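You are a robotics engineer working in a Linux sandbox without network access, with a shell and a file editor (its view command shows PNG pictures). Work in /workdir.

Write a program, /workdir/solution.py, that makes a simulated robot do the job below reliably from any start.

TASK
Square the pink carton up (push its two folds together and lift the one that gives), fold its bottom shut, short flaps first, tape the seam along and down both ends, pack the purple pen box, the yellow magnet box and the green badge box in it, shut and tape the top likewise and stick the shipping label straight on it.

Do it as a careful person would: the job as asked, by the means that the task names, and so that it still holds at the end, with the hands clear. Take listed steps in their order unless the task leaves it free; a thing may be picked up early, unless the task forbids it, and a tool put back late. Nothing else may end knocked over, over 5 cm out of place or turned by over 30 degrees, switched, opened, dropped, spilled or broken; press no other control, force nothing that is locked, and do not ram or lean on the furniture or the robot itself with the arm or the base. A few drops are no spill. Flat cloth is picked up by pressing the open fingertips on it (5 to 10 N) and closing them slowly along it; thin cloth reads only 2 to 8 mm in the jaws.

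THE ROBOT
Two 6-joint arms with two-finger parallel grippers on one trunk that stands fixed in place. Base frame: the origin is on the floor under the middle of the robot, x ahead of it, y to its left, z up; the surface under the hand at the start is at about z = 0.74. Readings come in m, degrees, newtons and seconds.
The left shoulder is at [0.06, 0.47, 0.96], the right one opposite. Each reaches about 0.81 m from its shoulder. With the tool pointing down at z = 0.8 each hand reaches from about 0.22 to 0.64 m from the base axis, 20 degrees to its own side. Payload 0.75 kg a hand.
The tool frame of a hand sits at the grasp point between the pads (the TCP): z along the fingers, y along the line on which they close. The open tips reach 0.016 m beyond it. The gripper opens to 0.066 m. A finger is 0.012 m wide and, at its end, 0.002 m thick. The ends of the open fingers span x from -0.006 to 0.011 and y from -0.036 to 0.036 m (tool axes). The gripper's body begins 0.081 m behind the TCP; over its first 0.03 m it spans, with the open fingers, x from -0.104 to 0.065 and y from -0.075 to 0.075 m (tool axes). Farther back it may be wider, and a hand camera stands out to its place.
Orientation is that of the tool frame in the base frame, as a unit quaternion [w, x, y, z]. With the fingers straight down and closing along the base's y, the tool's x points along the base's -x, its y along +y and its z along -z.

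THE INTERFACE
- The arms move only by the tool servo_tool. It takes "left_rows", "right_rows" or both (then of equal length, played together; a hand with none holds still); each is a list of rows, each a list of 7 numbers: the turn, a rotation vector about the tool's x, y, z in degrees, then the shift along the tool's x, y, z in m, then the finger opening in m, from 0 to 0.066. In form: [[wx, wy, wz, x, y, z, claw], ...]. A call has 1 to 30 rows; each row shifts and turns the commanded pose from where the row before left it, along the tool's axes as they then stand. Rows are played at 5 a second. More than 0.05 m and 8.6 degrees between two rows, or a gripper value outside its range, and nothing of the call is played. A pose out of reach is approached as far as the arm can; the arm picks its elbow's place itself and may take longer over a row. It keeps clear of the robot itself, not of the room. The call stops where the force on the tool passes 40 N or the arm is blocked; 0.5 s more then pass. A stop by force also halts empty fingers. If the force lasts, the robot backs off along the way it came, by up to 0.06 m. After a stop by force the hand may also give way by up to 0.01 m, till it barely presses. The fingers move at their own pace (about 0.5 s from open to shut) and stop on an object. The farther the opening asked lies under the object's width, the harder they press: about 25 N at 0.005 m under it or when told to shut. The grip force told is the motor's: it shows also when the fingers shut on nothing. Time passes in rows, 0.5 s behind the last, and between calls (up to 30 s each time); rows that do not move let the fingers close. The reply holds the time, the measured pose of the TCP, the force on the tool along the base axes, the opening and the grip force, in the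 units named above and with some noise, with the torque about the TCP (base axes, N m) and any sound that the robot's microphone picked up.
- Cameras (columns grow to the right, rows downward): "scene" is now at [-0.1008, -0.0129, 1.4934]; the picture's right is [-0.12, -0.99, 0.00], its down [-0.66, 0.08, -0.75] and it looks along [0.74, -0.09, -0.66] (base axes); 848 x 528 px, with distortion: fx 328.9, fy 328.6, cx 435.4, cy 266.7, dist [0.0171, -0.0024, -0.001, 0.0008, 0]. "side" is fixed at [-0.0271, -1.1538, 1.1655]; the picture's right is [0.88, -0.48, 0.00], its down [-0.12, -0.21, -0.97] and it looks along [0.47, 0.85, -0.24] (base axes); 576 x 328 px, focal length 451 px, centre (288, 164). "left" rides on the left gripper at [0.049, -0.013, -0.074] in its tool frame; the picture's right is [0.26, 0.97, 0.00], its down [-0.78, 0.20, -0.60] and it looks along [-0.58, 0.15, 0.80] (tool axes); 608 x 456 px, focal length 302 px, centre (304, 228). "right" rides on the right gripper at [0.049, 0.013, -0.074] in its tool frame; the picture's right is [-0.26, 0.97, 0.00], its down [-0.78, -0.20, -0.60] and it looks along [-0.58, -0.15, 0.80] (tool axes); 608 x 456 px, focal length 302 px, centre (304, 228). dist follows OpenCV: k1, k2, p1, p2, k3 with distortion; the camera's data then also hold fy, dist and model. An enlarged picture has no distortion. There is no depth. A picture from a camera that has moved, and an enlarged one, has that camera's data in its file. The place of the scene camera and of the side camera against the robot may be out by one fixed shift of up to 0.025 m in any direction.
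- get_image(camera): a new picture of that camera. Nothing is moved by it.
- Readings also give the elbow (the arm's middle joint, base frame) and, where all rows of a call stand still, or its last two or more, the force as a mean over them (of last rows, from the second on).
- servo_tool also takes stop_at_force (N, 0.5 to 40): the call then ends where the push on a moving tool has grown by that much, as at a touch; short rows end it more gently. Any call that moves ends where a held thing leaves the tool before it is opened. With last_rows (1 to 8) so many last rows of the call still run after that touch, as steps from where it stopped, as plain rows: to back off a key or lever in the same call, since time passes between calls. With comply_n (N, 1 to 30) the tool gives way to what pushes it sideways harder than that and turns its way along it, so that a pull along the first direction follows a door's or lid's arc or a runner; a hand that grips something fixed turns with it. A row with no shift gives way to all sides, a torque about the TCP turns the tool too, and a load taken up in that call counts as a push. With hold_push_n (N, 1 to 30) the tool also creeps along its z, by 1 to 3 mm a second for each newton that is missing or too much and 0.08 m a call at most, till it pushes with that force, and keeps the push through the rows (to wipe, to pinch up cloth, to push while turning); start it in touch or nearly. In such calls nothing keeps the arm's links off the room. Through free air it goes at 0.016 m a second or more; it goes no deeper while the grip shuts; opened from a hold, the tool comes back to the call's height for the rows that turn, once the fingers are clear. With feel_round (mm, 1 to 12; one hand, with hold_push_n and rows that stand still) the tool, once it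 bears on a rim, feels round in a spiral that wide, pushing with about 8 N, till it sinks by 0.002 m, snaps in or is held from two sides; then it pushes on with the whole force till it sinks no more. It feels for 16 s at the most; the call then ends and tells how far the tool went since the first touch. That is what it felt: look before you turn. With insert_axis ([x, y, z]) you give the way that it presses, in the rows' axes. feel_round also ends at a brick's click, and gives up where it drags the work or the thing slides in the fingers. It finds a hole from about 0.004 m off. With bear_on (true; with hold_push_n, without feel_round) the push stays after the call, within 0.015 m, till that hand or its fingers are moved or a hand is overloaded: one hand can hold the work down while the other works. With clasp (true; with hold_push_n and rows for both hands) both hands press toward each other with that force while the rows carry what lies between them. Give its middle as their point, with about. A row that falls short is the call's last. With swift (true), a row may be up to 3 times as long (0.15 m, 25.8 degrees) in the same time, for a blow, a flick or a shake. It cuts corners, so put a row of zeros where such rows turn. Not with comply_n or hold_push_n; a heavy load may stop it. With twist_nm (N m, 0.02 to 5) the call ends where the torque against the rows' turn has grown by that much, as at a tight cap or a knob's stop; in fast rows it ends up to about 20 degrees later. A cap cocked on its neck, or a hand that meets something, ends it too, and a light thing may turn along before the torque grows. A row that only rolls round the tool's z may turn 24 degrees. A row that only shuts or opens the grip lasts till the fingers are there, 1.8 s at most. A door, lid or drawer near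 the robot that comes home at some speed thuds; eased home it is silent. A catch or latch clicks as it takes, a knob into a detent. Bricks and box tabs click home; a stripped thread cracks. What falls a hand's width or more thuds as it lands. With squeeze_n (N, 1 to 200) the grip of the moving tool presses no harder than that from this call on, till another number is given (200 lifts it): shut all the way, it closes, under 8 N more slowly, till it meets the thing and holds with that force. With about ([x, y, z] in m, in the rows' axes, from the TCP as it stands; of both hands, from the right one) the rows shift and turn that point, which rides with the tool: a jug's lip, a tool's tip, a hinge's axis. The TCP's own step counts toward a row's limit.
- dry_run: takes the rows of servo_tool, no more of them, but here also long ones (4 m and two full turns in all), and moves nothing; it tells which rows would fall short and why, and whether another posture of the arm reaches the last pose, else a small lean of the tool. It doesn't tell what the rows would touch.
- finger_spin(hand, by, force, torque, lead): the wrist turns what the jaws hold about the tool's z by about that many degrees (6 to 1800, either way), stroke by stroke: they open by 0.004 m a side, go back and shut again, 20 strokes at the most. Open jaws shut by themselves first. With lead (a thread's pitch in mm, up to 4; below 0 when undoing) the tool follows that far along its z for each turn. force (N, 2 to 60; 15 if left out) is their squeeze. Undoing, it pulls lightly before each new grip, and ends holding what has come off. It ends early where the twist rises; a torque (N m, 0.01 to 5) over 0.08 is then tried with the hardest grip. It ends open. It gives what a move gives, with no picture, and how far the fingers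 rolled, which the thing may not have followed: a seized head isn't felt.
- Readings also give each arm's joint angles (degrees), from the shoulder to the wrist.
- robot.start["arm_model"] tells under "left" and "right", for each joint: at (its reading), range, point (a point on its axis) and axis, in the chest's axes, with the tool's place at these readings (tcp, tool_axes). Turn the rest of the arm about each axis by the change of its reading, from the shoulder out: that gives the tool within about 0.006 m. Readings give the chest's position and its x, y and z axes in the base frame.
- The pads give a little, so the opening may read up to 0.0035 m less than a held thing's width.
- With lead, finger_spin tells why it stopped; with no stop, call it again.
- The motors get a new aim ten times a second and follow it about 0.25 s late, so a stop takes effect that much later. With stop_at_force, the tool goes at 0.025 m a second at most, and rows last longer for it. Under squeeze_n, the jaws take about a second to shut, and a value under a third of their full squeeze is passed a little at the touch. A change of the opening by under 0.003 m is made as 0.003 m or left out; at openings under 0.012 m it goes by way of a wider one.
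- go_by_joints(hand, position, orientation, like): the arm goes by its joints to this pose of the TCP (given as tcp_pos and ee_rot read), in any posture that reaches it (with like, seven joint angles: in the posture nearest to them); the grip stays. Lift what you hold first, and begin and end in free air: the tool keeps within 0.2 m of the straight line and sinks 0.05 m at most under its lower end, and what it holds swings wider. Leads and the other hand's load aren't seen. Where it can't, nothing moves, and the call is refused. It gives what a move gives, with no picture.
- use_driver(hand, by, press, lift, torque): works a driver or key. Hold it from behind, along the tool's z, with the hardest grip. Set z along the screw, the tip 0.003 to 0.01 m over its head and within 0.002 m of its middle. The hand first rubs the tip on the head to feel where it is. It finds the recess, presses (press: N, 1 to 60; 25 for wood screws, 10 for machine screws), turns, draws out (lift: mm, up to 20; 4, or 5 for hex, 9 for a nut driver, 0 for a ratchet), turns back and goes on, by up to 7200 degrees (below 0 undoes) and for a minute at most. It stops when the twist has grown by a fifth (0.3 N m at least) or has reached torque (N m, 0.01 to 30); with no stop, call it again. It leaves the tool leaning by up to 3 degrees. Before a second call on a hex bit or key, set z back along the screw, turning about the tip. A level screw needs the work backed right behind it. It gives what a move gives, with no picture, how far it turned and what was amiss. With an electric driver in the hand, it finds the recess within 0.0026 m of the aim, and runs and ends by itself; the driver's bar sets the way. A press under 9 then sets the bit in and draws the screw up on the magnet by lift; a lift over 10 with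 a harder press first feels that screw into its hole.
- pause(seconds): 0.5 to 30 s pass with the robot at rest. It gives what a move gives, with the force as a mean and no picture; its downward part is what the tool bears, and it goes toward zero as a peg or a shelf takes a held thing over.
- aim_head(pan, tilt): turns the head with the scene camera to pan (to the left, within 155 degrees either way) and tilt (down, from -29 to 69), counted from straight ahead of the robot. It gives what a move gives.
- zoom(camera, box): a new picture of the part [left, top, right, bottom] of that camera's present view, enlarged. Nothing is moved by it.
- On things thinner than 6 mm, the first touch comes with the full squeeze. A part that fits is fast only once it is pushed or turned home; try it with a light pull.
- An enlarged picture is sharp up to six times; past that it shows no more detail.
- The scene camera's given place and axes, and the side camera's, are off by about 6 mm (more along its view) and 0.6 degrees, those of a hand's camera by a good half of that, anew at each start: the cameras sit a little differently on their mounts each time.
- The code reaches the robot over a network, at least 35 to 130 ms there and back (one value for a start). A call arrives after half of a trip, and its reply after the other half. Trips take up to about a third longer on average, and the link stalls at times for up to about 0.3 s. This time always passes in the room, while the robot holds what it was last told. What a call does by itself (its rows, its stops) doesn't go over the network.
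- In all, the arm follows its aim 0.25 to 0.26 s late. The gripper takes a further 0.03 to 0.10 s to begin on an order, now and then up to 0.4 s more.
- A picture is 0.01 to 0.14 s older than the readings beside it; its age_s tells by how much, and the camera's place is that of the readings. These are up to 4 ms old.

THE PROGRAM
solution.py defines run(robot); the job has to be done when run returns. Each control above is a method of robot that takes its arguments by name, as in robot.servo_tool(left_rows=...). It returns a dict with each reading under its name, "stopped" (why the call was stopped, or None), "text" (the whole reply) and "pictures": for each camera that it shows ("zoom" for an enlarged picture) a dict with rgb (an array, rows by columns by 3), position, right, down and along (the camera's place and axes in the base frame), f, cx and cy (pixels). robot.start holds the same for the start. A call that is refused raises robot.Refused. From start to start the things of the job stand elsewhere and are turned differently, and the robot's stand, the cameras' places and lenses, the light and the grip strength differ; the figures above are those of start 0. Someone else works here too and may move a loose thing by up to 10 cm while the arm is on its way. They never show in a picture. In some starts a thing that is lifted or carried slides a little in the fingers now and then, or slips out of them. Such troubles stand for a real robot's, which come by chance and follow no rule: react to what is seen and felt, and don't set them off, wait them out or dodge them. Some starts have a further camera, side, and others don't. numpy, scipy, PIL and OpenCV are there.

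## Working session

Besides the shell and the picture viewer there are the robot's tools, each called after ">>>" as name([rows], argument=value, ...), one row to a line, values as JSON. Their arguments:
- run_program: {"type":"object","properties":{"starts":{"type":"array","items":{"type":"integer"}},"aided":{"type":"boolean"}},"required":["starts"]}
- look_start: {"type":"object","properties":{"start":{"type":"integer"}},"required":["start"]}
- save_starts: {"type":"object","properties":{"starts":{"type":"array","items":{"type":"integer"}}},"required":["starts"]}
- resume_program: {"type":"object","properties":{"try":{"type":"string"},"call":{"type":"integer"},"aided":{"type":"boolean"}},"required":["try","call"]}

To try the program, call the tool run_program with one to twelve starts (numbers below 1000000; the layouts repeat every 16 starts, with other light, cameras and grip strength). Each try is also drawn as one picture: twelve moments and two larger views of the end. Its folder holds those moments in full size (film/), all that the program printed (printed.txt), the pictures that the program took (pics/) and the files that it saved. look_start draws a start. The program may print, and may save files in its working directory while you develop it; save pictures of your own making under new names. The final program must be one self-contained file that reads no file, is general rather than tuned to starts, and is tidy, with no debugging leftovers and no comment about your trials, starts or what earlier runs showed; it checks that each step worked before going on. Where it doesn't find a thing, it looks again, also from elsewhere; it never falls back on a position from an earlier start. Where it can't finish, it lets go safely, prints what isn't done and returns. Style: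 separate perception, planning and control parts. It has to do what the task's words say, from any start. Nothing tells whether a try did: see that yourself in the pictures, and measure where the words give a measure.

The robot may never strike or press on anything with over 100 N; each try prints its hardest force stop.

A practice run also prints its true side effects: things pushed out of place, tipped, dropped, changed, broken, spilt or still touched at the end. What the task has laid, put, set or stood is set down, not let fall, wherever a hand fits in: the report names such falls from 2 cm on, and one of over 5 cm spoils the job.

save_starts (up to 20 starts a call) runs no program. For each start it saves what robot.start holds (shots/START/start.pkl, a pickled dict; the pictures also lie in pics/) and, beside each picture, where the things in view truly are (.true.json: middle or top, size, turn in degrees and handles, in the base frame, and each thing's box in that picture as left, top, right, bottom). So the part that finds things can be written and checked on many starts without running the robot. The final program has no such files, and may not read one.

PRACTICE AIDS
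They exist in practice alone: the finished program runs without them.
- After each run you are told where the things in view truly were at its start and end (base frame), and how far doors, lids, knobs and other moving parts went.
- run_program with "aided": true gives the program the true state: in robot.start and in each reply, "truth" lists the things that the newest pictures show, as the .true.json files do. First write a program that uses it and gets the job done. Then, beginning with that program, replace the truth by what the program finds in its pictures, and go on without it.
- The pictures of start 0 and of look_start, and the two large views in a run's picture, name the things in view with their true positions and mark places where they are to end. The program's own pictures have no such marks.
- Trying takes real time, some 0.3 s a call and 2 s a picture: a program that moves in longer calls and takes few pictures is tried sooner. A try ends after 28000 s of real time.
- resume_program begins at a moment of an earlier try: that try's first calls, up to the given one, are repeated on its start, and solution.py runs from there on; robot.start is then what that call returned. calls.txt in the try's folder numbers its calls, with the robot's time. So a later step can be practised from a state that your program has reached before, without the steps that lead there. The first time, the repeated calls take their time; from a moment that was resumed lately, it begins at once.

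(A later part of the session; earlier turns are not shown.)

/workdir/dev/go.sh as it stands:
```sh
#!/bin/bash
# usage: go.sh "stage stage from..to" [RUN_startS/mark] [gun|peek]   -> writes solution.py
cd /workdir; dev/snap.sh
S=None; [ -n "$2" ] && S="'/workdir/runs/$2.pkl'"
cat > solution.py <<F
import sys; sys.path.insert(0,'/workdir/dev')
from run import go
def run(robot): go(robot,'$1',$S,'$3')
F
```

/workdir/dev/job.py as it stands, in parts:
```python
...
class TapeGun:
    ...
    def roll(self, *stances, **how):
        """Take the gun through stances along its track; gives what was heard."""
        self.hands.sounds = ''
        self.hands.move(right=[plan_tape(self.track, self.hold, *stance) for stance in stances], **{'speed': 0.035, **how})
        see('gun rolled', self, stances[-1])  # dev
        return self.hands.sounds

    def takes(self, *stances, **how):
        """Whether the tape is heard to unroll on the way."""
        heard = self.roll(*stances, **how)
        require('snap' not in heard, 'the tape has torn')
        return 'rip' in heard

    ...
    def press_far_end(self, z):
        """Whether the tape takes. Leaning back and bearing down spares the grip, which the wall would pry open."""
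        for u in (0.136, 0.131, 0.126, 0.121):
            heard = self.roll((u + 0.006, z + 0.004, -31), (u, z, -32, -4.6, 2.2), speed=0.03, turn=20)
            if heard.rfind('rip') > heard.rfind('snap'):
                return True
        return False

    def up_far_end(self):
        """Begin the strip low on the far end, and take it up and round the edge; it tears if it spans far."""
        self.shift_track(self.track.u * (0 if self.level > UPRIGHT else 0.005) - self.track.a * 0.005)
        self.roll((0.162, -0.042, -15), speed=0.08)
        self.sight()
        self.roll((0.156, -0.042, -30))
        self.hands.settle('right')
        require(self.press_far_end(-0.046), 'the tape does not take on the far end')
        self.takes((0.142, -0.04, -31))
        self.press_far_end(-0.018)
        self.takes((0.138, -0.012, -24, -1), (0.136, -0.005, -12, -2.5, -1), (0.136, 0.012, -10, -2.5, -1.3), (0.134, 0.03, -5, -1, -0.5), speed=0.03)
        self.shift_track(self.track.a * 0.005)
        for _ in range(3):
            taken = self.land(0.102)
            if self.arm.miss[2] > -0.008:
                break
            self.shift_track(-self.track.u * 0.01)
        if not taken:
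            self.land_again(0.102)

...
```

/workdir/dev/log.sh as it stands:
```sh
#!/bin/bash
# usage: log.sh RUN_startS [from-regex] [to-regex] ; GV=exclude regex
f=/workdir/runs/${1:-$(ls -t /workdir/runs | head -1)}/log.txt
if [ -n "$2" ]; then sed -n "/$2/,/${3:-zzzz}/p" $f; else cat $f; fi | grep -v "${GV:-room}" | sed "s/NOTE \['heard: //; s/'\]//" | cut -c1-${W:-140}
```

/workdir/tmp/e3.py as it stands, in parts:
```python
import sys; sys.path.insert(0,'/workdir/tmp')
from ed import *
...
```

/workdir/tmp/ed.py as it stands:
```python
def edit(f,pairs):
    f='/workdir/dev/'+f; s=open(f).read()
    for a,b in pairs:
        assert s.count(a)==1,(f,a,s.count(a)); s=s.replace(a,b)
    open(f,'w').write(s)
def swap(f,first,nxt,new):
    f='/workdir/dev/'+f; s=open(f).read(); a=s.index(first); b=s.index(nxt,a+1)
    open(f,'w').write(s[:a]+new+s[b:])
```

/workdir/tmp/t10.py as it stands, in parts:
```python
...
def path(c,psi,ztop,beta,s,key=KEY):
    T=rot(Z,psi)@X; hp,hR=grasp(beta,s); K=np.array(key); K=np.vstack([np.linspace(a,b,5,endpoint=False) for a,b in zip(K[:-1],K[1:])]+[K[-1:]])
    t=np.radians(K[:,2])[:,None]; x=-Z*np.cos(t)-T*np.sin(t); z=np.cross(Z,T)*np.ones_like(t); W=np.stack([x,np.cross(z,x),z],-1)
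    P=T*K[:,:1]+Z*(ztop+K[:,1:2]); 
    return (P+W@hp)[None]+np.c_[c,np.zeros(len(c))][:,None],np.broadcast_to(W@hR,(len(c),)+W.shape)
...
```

```bash
cd /workdir; for s in 42 43 44; do echo == $s; W=170 GV='room\|gun misfit' dev/log.sh 116_start$s "MARK long " "Setback" | sed 's/0000000*[0-9]//g; s/\(\.[0-9]\)[0-9]\{6,\}/\1/g; s/  */ /g' | head -14; done; W=170 GV='room\|gun misfit' dev/log.sh 116_start43 "MARK long2" "Setback" | sed 's/0000000*[0-9]//g; s/\(\.[0-9]\)[0-9]\{6,\}/\1/g; s/  */ /g' | head -12; grep -h "roll (0.136,-0.011" runs/11[13]_*/log.txt | sed 's/  */ /g' | cut -c1-150
```

```text
== 42
MARK long call 220 t 342
 gun gripped R [ 443 -535 748] miss [-1 0 -1] F [0 0 2] gap 22.4 call 227
 roll (0.162,-0.042,-15) miss [-2 1 1] track [ 0 -5 0] F [-4 -3 -4] gap 22 22N call 230 true [162 -3 -41] tilt -15 roll -2 mv [ 0 -3]
 held [ 1. -0.] 0.27
 roll (0.156,-0.042,-30) miss [-2 2 4] track [ 0 -5 0] F [-4 -1 -3] gap 22 22N call 233 true [156 1 -38] tilt -30 roll -1 mv [ 0 -3]
 roll (0.136,-0.046,-32,-4.6,2.2) miss [-11 2 -13] track [ 0 -5 0] F [ 7 2 -5] gap 23 22N call 236 true [134 10 -68] tilt -29 roll -3 mv [ 0 -3]
 roll (0.131,-0.046,-32,-4.6,2.2) miss [-10 4 -13] track [ 0 -5 0] F [ 7 2 -6] gap 24 22N call 238 true [135 14 -73] tilt -27 roll -4 mv [ 0 -3]
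 roll (0.126,-0.046,-32,-4.6,2.2) miss [ -7 2 -11] track [ 0 -5 0] F [ 8 2 -4] gap 24 23N call 240 true [136 13 -76] tilt -25 roll -4 mv [-1 -3]
 roll (0.121,-0.046,-32,-4.6,2.2) miss [ -6 1 -14] track [ 0 -5 0] F [ 8 3 -6] gap 24 22N call 242 true [135 13 -82] tilt -24 roll -4 mv [-1 -3]
 gun laid R [ 431 -536 748] miss [-3 1 -1] F [1 0 3] gap 22.0 call 251
Setback: the tape does not take on the far end
== 43
MARK long call 217 t 354
 gun gripped R [ 440 -540 747] miss [-2 1 -2] F [-1 0 3] gap 21.8 call 224
 STOP call 225 stopped in row 16 (right hand): the held thing left the tool; the commanded pose is now the measured one
Setback: stopped in row 16 (right hand): the held thing left the tool; the commanded pose is now the measured one
== 44
MARK long call 222 t 368
 gun gripped R [ 492 -488 749] miss [-1 -1 0] F [1 0 3] gap 22.5 call 229
 roll (0.162,-0.042,-15) miss [-3 4 4] track [ 0 -5 0] F [-4 -2 -4] gap 22 30N call 232 true [153 8 -34] tilt -15 roll -3 mv [-1 -2]
 held [-2. 2.] 0.27
 roll (0.156,-0.042,-30) miss [-2 2 5] track [ 0 -5 0] F [-5 -2 -4] gap 22 30N call 235 true [148 -3 -33] tilt -30 roll -0 mv [-1 -2]
 roll (0.136,-0.046,-32,-4.6,2.2) miss [ -3 2 -10] track [ 0 -5 0] F [11 1 -4] gap 22 32N call 238 true [136 4 -59] tilt -32 roll -1 mv [-9 -4]
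 roll (0.131,-0.046,-32,-4.6,2.2) miss [ -4 1 -11] track [ 0 -5 0] F [ 8 1 -5] gap 23 33N call 240 true [136 2 -65] tilt -30 roll -0 mv [-9 -4]
 roll (0.126,-0.046,-32,-4.6,2.2) miss [ -2 1 -10] track [ 0 -5 0] F [10 4 -5] gap 23 32N call 242 true [138 2 -70] tilt -27 roll -0 mv [-9 -4]
 roll (0.121,-0.046,-32,-4.6,2.2) miss [ 1 0 -10] track [ 0 -5 0] F [ 8 1 -4] gap 24 33N call 244 true [136 2 -71] tilt -27 roll -1 mv [-9 -4]
 gun laid R [ 484 -488 749] miss [0 1 0] F [1 1 5] gap 21.6 call 253
Setback: the tape does not take on the far end
MARK long2 call 271 t 460
 gun gripped R [ 437 -542 749] miss [0 0 0] F [0 0 3] gap 21.9 call 278
 roll (0.162,-0.042,-15) miss [-4 3 5] track [ 0 -5 0] F [-4 -2 -3] gap 22 34N call 281 true [167 5 -42] tilt -14 roll -4 mv [1 1]
 held [2. 2.] 0.31
 roll (0.156,-0.042,-30) miss [-3 1 5] track [ 0 -5 0] F [-4 -3 -4] gap 22 33N call 284 true [158 2 -41] tilt -30 roll -2 mv [1 1]
 roll (0.136,-0.046,-32,-4.6,2.2) miss [ -7 1 -12] track [ 0 -5 0] F [ 7 1 -5] gap 22 33N call 287 true [137 3 -65] tilt -31 roll -1 mv [0 1]
 roll (0.131,-0.046,-32,-4.6,2.2) miss [ -2 1 -11] track [ 0 -5 0] F [ 9 1 -4] gap 22 34N call 289 true [136 5 -65] tilt -30 roll -2 mv [0 1]
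 roll (0.126,-0.046,-32,-4.6,2.2) miss [ -2 2 -11] track [ 0 -5 0] F [10 3 -4] gap 23 33N call 291 true [135 9 -69] tilt -29 roll -3 mv [0 1]
 roll (0.121,-0.046,-32,-4.6,2.2) miss [ -2 0 -12] track [ 0 -5 0] F [ 9 2 -5] gap 23 33N call 293 true [137 7 -75] tilt -26 roll -3 mv [0 1]
 gun laid R [ 433 -543 748] miss [ 1 0 -1] F [1 1 4] gap 21.7 call 302
Setback: the tape does not take on the far end
 roll (0.136,-0.011,-22,-5,2) miss [-10 2 0] track [ 0 -5 0] F [ 0 -2 -4] gap 22 call 234 true [134 12 -13] tilt -20 roll -3 mv [1 5]
 roll (0.136,-0.011,-22,-5,2) miss [-13 9 11] track [ 0 -5 0] F [ 0 -2 1] gap 22 call 368 true [125 7 7] tilt -22 roll -3 mv [ 3 16]
 roll (0.136,-0.011,-22,-5,2) miss [-12 5 -2] track [ 0 -5 0] F [ 0 -3 -4] gap 22 call 437 true [133 8 -14] tilt -20 roll -2 mv [ 0 10]
 roll (0.136,-0.011,-22,-5,2) miss [-12 4 -3] track [ 0 -5 0] F [-1 -3 -4] gap 22 call 506 true [134 10 -14] tilt -20 roll -3 mv [-1 11]
 roll (0.136,-0.011,-22,-5,2) miss [-13 8 11] track [ 5 -5 0] F [ 1 -2 2] gap 22 call 736 true [128 12 6] tilt -20 roll -2 mv [9 6]
 roll (0.136,-0.011,-22,-5,2) miss [-13 3 -1] track [ 0 -5 0] F [-1 -2 -4] gap 22 call 209 true [136 2 -21] tilt -17 roll 0 mv [-1 -1]
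 roll (0.136,-0.011,-22,-5,2) miss [-16 5 3] track [ 5 -5 0] F [ 0 -1 -2] gap 23 call 439 true [134 8 -16] tilt -17 roll -0 mv [ 3 -1]
 roll (0.136,-0.011,-22,-5,2) miss [-11 5 1] track [ 0 -5 0] F [-1 -2 -4] gap 24 call 223 true [136 5 -24] tilt -16 roll 0 mv [-2 -1]
 roll (0.136,-0.011,-22,-5,2) miss [-11 4 -5] track [ 5 -5 0] F [ 1 -2 -3] gap 23 call 458 true [136 6 -27] tilt -17 roll -1 mv [ 2 -1]
 roll (0.136,-0.011,-22,-5,2) miss [-10 4 -5] track [ 0 -5 0] F [ 0 -3 -2] gap 23 call 229 true [136 11 -23] tilt -21 roll -2 mv [-12 -4]
 roll (0.136,-0.011,-22,-5,2) miss [-10 5 -4] track [ 5 -5 0] F [ 0 -3 -3] gap 22 call 453 true [135 19 -17] tilt -22 roll -4 mv [-11 -4]
 roll (0.136,-0.011,-22,-5,2) miss [-8 4 -3] track [ 0 -5 0] F [ 2 -2 -3] gap 22 call 237 true [135 16 -21] tilt -21 roll -3 mv [-9 4]
 roll (0.136,-0.011,-22,-5,2) miss [-9 3 -2] track [ 5 -5 0] F [ 2 -2 -3] gap 22 call 457 true [134 21 -15] tilt -21 roll -4 mv [-6 5]
```

```bash
cd /workdir; cat > tmp/e4.py <<'E'
import sys; sys.path.insert(0,'/workdir/tmp')
from ed import *
edit('job.py',[
("""        for u in (0.136, 0.131, 0.126, 0.121):
            heard = self.roll((u + 0.006, z + 0.004, -31), (u, z, -32, -4.6, 2.2), speed=0.03, turn=20)
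""","""        for more in (0, 0.005, 0.01, 0.015):
            heard = self.roll((0.144 - more, z + more, -32), (0.136 - more, z + more, -33, -4.8, 1.5), speed=0.03, turn=20)
"""),
("self.roll((0.162, -0.042, -15), speed=0.08)","self.roll((0.162, -0.036, -15), speed=0.08)"),
("self.roll((0.156, -0.042, -30))","self.roll((0.156, -0.036, -30))"),
("self.press_far_end(-0.046)","self.press_far_end(-0.036)"),
("""        self.takes((0.142, -0.04, -31))
        self.press_far_end(-0.018)
        self.takes((0.138, -0.012, -24, -1), (0.136, -0.005, -12, -2.5, -1),""","""        self.takes((0.144, -0.032, -32))
        self.press_far_end(-0.01)
        self.takes((0.138, -0.008, -24, -1), (0.136, -0.003, -12, -2.5, -1),"""),
])
E
python3 tmp/e4.py; dev/go.sh "tape" 116_start42/long gun; W=150 GV='room\|gun misfit\|roll' dev/log.sh 116_start44 "MARK long " | sed 's/  */ /g' | head -40
```

```text
MARK long call 222 t 368
 gun gripped R [ 492 -488 749] miss [-1 -1 0] F [1 0 3] gap 22.5 call 229
 held [-2. 2.] 0.27
 gun laid R [ 484 -488 749] miss [0 1 0] F [1 1 5] gap 21.6 call 253
Setback: the tape does not take on the far end
 true setback call 257 [ 408 -116 876] hd -24 e [ 0. -0. 1.] th 90 bb:54 fb:53 lb:90 rb:96
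 call 260 carton [0.021] [ 410. -115.] [-23. 88. 55. 56. 85. 83.]
 true [ 408 -116 876] hd -24 e [ 0. -0. 1.] th 90 bb:54 fb:53 lb:90 rb:96
 tape 00000000000000000000000000000000000000000000000000000000
 call 262 carton [0.02] [ 410. -115.] [-23. 88. 55. 55. 85. 83.]
 true [ 408 -116 876] hd -24 e [ 0. -0. 1.] th 90 bb:54 fb:53 lb:90 rb:96
 call 264 carton [0.02] [ 410. -115.] [-23. 88. 55. 55. 85. 83.]
 true [ 408 -116 876] hd -24 e [ 0. -0. 1.] th 90 bb:54 fb:53 lb:90 rb:96
MARK work2 call 264 t 435
 first flap L [435 -33 959] miss [-7 -5 1] F [-4 2 0] gap 39.9 call 270
 first flap R [ 376 -133 932] miss [-4 1 1] F [-4 -2 13] gap 39.5 call 270
 call 271 carton [0.015] [ 411. -113.] [-23. 88. 54. 91. 85. 83.]
 true [ 410 -113 876] hd -23 e [-0. 0. 1.] th 88 bb:54 bt:3 fb:90 lb:90 rb:96
 second flap L [419 -82 934] miss [1 2 2] F [ 3 -3 9] gap 39.9 call 273
 second flap R [ 377 -131 931] miss [-4 3 0] F [-2 0 14] gap 39.5 call 273
 call 275 carton [0.009] [ 411. -112.] [-23. 88. 92. 91. 85. 83.]
 true [ 411 -112 876] hd -23 e [-0. 0. 1.] th 88 bb:90 bt:4 fb:90 lb:90 rb:96
 straddle L [342 -84 933] miss [-1 -1 -1] F [ 0 -1 15] gap 65.9 call 280
 call 281 carton [0.063] [ 411. -113.] [-23. 87. 95. 92. 85. 83.]
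 true [ 410 -114 876] hd -23 e [-0. -0. 1.] th 88 bb:90 bt:3 fb:90 lb:91 rb:96
MARK long2 call 281 t 476
 gun gripped R [ 489 -487 748] miss [ 0 -1 -1] F [0 0 3] gap 22.5 call 288
 held [-1. 0.] 0.27
 gun laid R [ 484 -489 748] miss [ 0 1 -1] F [1 1 4] gap 21.6 call 312
Setback: the tape does not take on the far end
 true setback call 316 [ 399 -107 876] hd -23 e [ 0. -0. 1.] th 90 bb:52 fb:53 lb:88 rb:96
 call 319 carton [0.022] [ 401. -106.] [-23. 88. 53. 56. 85. 83.]
 true [ 399 -107 876] hd -23 e [ 0. -0. 1.] th 90 bb:52 fb:53 lb:88 rb:96
 tape 00000000000000000000000000000000000000000000000000000000
 call 321 carton [0.021] [ 400. -106.] [-23. 88. 53. 55. 85. 83.]
 true [ 399 -107 876] hd -23 e [ 0. -0. 1.] th 90 bb:52 fb:53 lb:88 rb:96
 call 323 carton [0.023] [ 401. -106.] [-22. 89. 52. 56. 85. 83.]
 true [ 399 -107 876] hd -23 e [ 0. -0. 1.] th 90 bb:52 fb:53 lb:88 rb:96
 bear ('left', 'right') -1
 call 334 carton [0.017] [ 425. -111.] [-23. 88. 53. 55. 85. 82.]
```

>>> resume_program(try="116_start42", call=220, aided=true)

```text
start 42: the program ran to its end; ended at 407 s after 36 calls; force stops 0; side effects: none; picture: runs/117_start42/film.png
truly, at the start (base frame, m): pink carton middle [0.475, -0.117, 0.742], turned -93.0 degrees; purple pen box middle [0.463, 0.152, 0.755], turned -2.0 degrees; pink carton inside top [0.431, -0.114, 0.828], turned -93.0 degrees; yellow magnet box middle [0.415, 0.081, 0.756], turned -1.0 degrees; green badge box middle [0.445, 0.248, 0.758], turned -98.0 degrees; shipping label middle [0.624, 0.174, 0.815], turned -111.0 degrees; pink carton left bottom flap middle [0.387, -0.077, 0.749], turned to 0.0 degrees (shut 90.0, open 0.0); pink carton front bottom flap middle [0.382, -0.112, 0.742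], turned to 0.0 degrees (shut 90.0, open 0.0); pink carton back bottom flap middle [0.373, -0.282, 0.752], turned to 0.0 degrees (shut 90.0, open 0.0); pink carton left wall middle [0.477, -0.082, 0.749], turned to 2.0 degrees (shut 90.0, open 0.0); pink carton right bottom flap middle [0.375, -0.317, 0.745], turned to -0.0 degrees (shut 90.0, open 0.0); pink carton back wall middle [0.467, -0.286, 0.752], turned to 178.0 degrees (shut 90.0, open 0.0); pink carton right wall middle [0.465, -0.322, 0.745], turned to 2.0 degrees (shut 90.0, open 0.0); pink carton left top flap middle [0.567, -0.086, 0.749], turned to 0.0 degrees (shut 90.0, open 0.0); pink carton front top flap middle [0.569, -0.121, 0.742], turned to 0.0 degrees (shut 90.0, open 0.0); pink carton back top flap middle [0.561, -0.291, 0.752], turned to 0.0 degrees (shut 90.0, open 0.0)
truly, at the end (base frame, m): pink carton middle [0.351, -0.192, 0.876], turned -23.0 degrees; purple pen box middle [0.479, 0.433, 0.755], turned -10.0 degrees; pink carton inside top [0.385, -0.113, 0.921], turned -23.0 degrees; yellow magnet box middle [0.504, 0.422, 0.79], turned -20.0 degrees; green badge box middle [0.476, 0.382, 0.758], turned -101.0 degrees; shipping label middle [0.624, 0.174, 0.815], turned -111.0 degrees; pink carton front bottom flap middle [0.365, -0.161, 0.953], turned to 53.4 degrees (shut 90.0, open 0.0); teal tape gun middle [0.493, -0.513, 0.769], turned 10.0 degrees; pink carton right bottom flap middle [0.461, -0.144, 0.918], turned to 97.0 degrees (shut 90.0, open 0.0); pink carton right wall middle [0.5, -0.162, 0.876], turned to 88.2 degrees (shut 90.0, open 0.0); pink carton front top flap middle [0.352, -0.191, 0.783], turned to 1.8 degrees (shut 90.0, open 0.0); pink carton left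 bottom flap middle [0.315, -0.084, 0.922], turned to 91.1 degrees (shut 90.0, open 0.0); pink carton back bottom flap middle [0.411, -0.067, 0.953], turned to 53.5 degrees (shut 90.0, open 0.0)
truly, parts that move: pink carton left bottom flap turns from 90 (shut) to 0 (open) degrees: 0 at the start, 0 to 149.3 on the way, 91.1 at the end; pink carton front bottom flap turns from 90 (shut) to 0 (open) degrees: 0 at the start, -37.9 to 90.3 on the way, 53.4 at the end; pink carton back bottom flap turns from 90 (shut) to 0 (open) degrees: 0 at the start, -40.9 to 90.4 on the way, 53.5 at the end; pink carton left wall turns from 90 (shut) to 0 (open) degrees: 2 at the start, 2 to 135 on the way, 87.7 at the end; pink carton right bottom flap turns from 90 (shut) to 0 (open) degrees: -0 at the start, -0 to 158.9 on the way, 97 at the end; pink carton back wall turns from 90 (shut) to 0 (open) degrees: 178 at the start, 45 to 178 on the way, 91.8 at the end; pink carton right wall turns from 90 (shut) to 0 (open) degrees: 2 at the start, 2 to 135 on the way, 88.2 at the end; pink carton left top flap turns from 90 (shut) to 0 (open) degrees: 0 at the start, 0 to 0 on the way, -0 at the end
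TROUBLE tape the tape does not take on the far end
```

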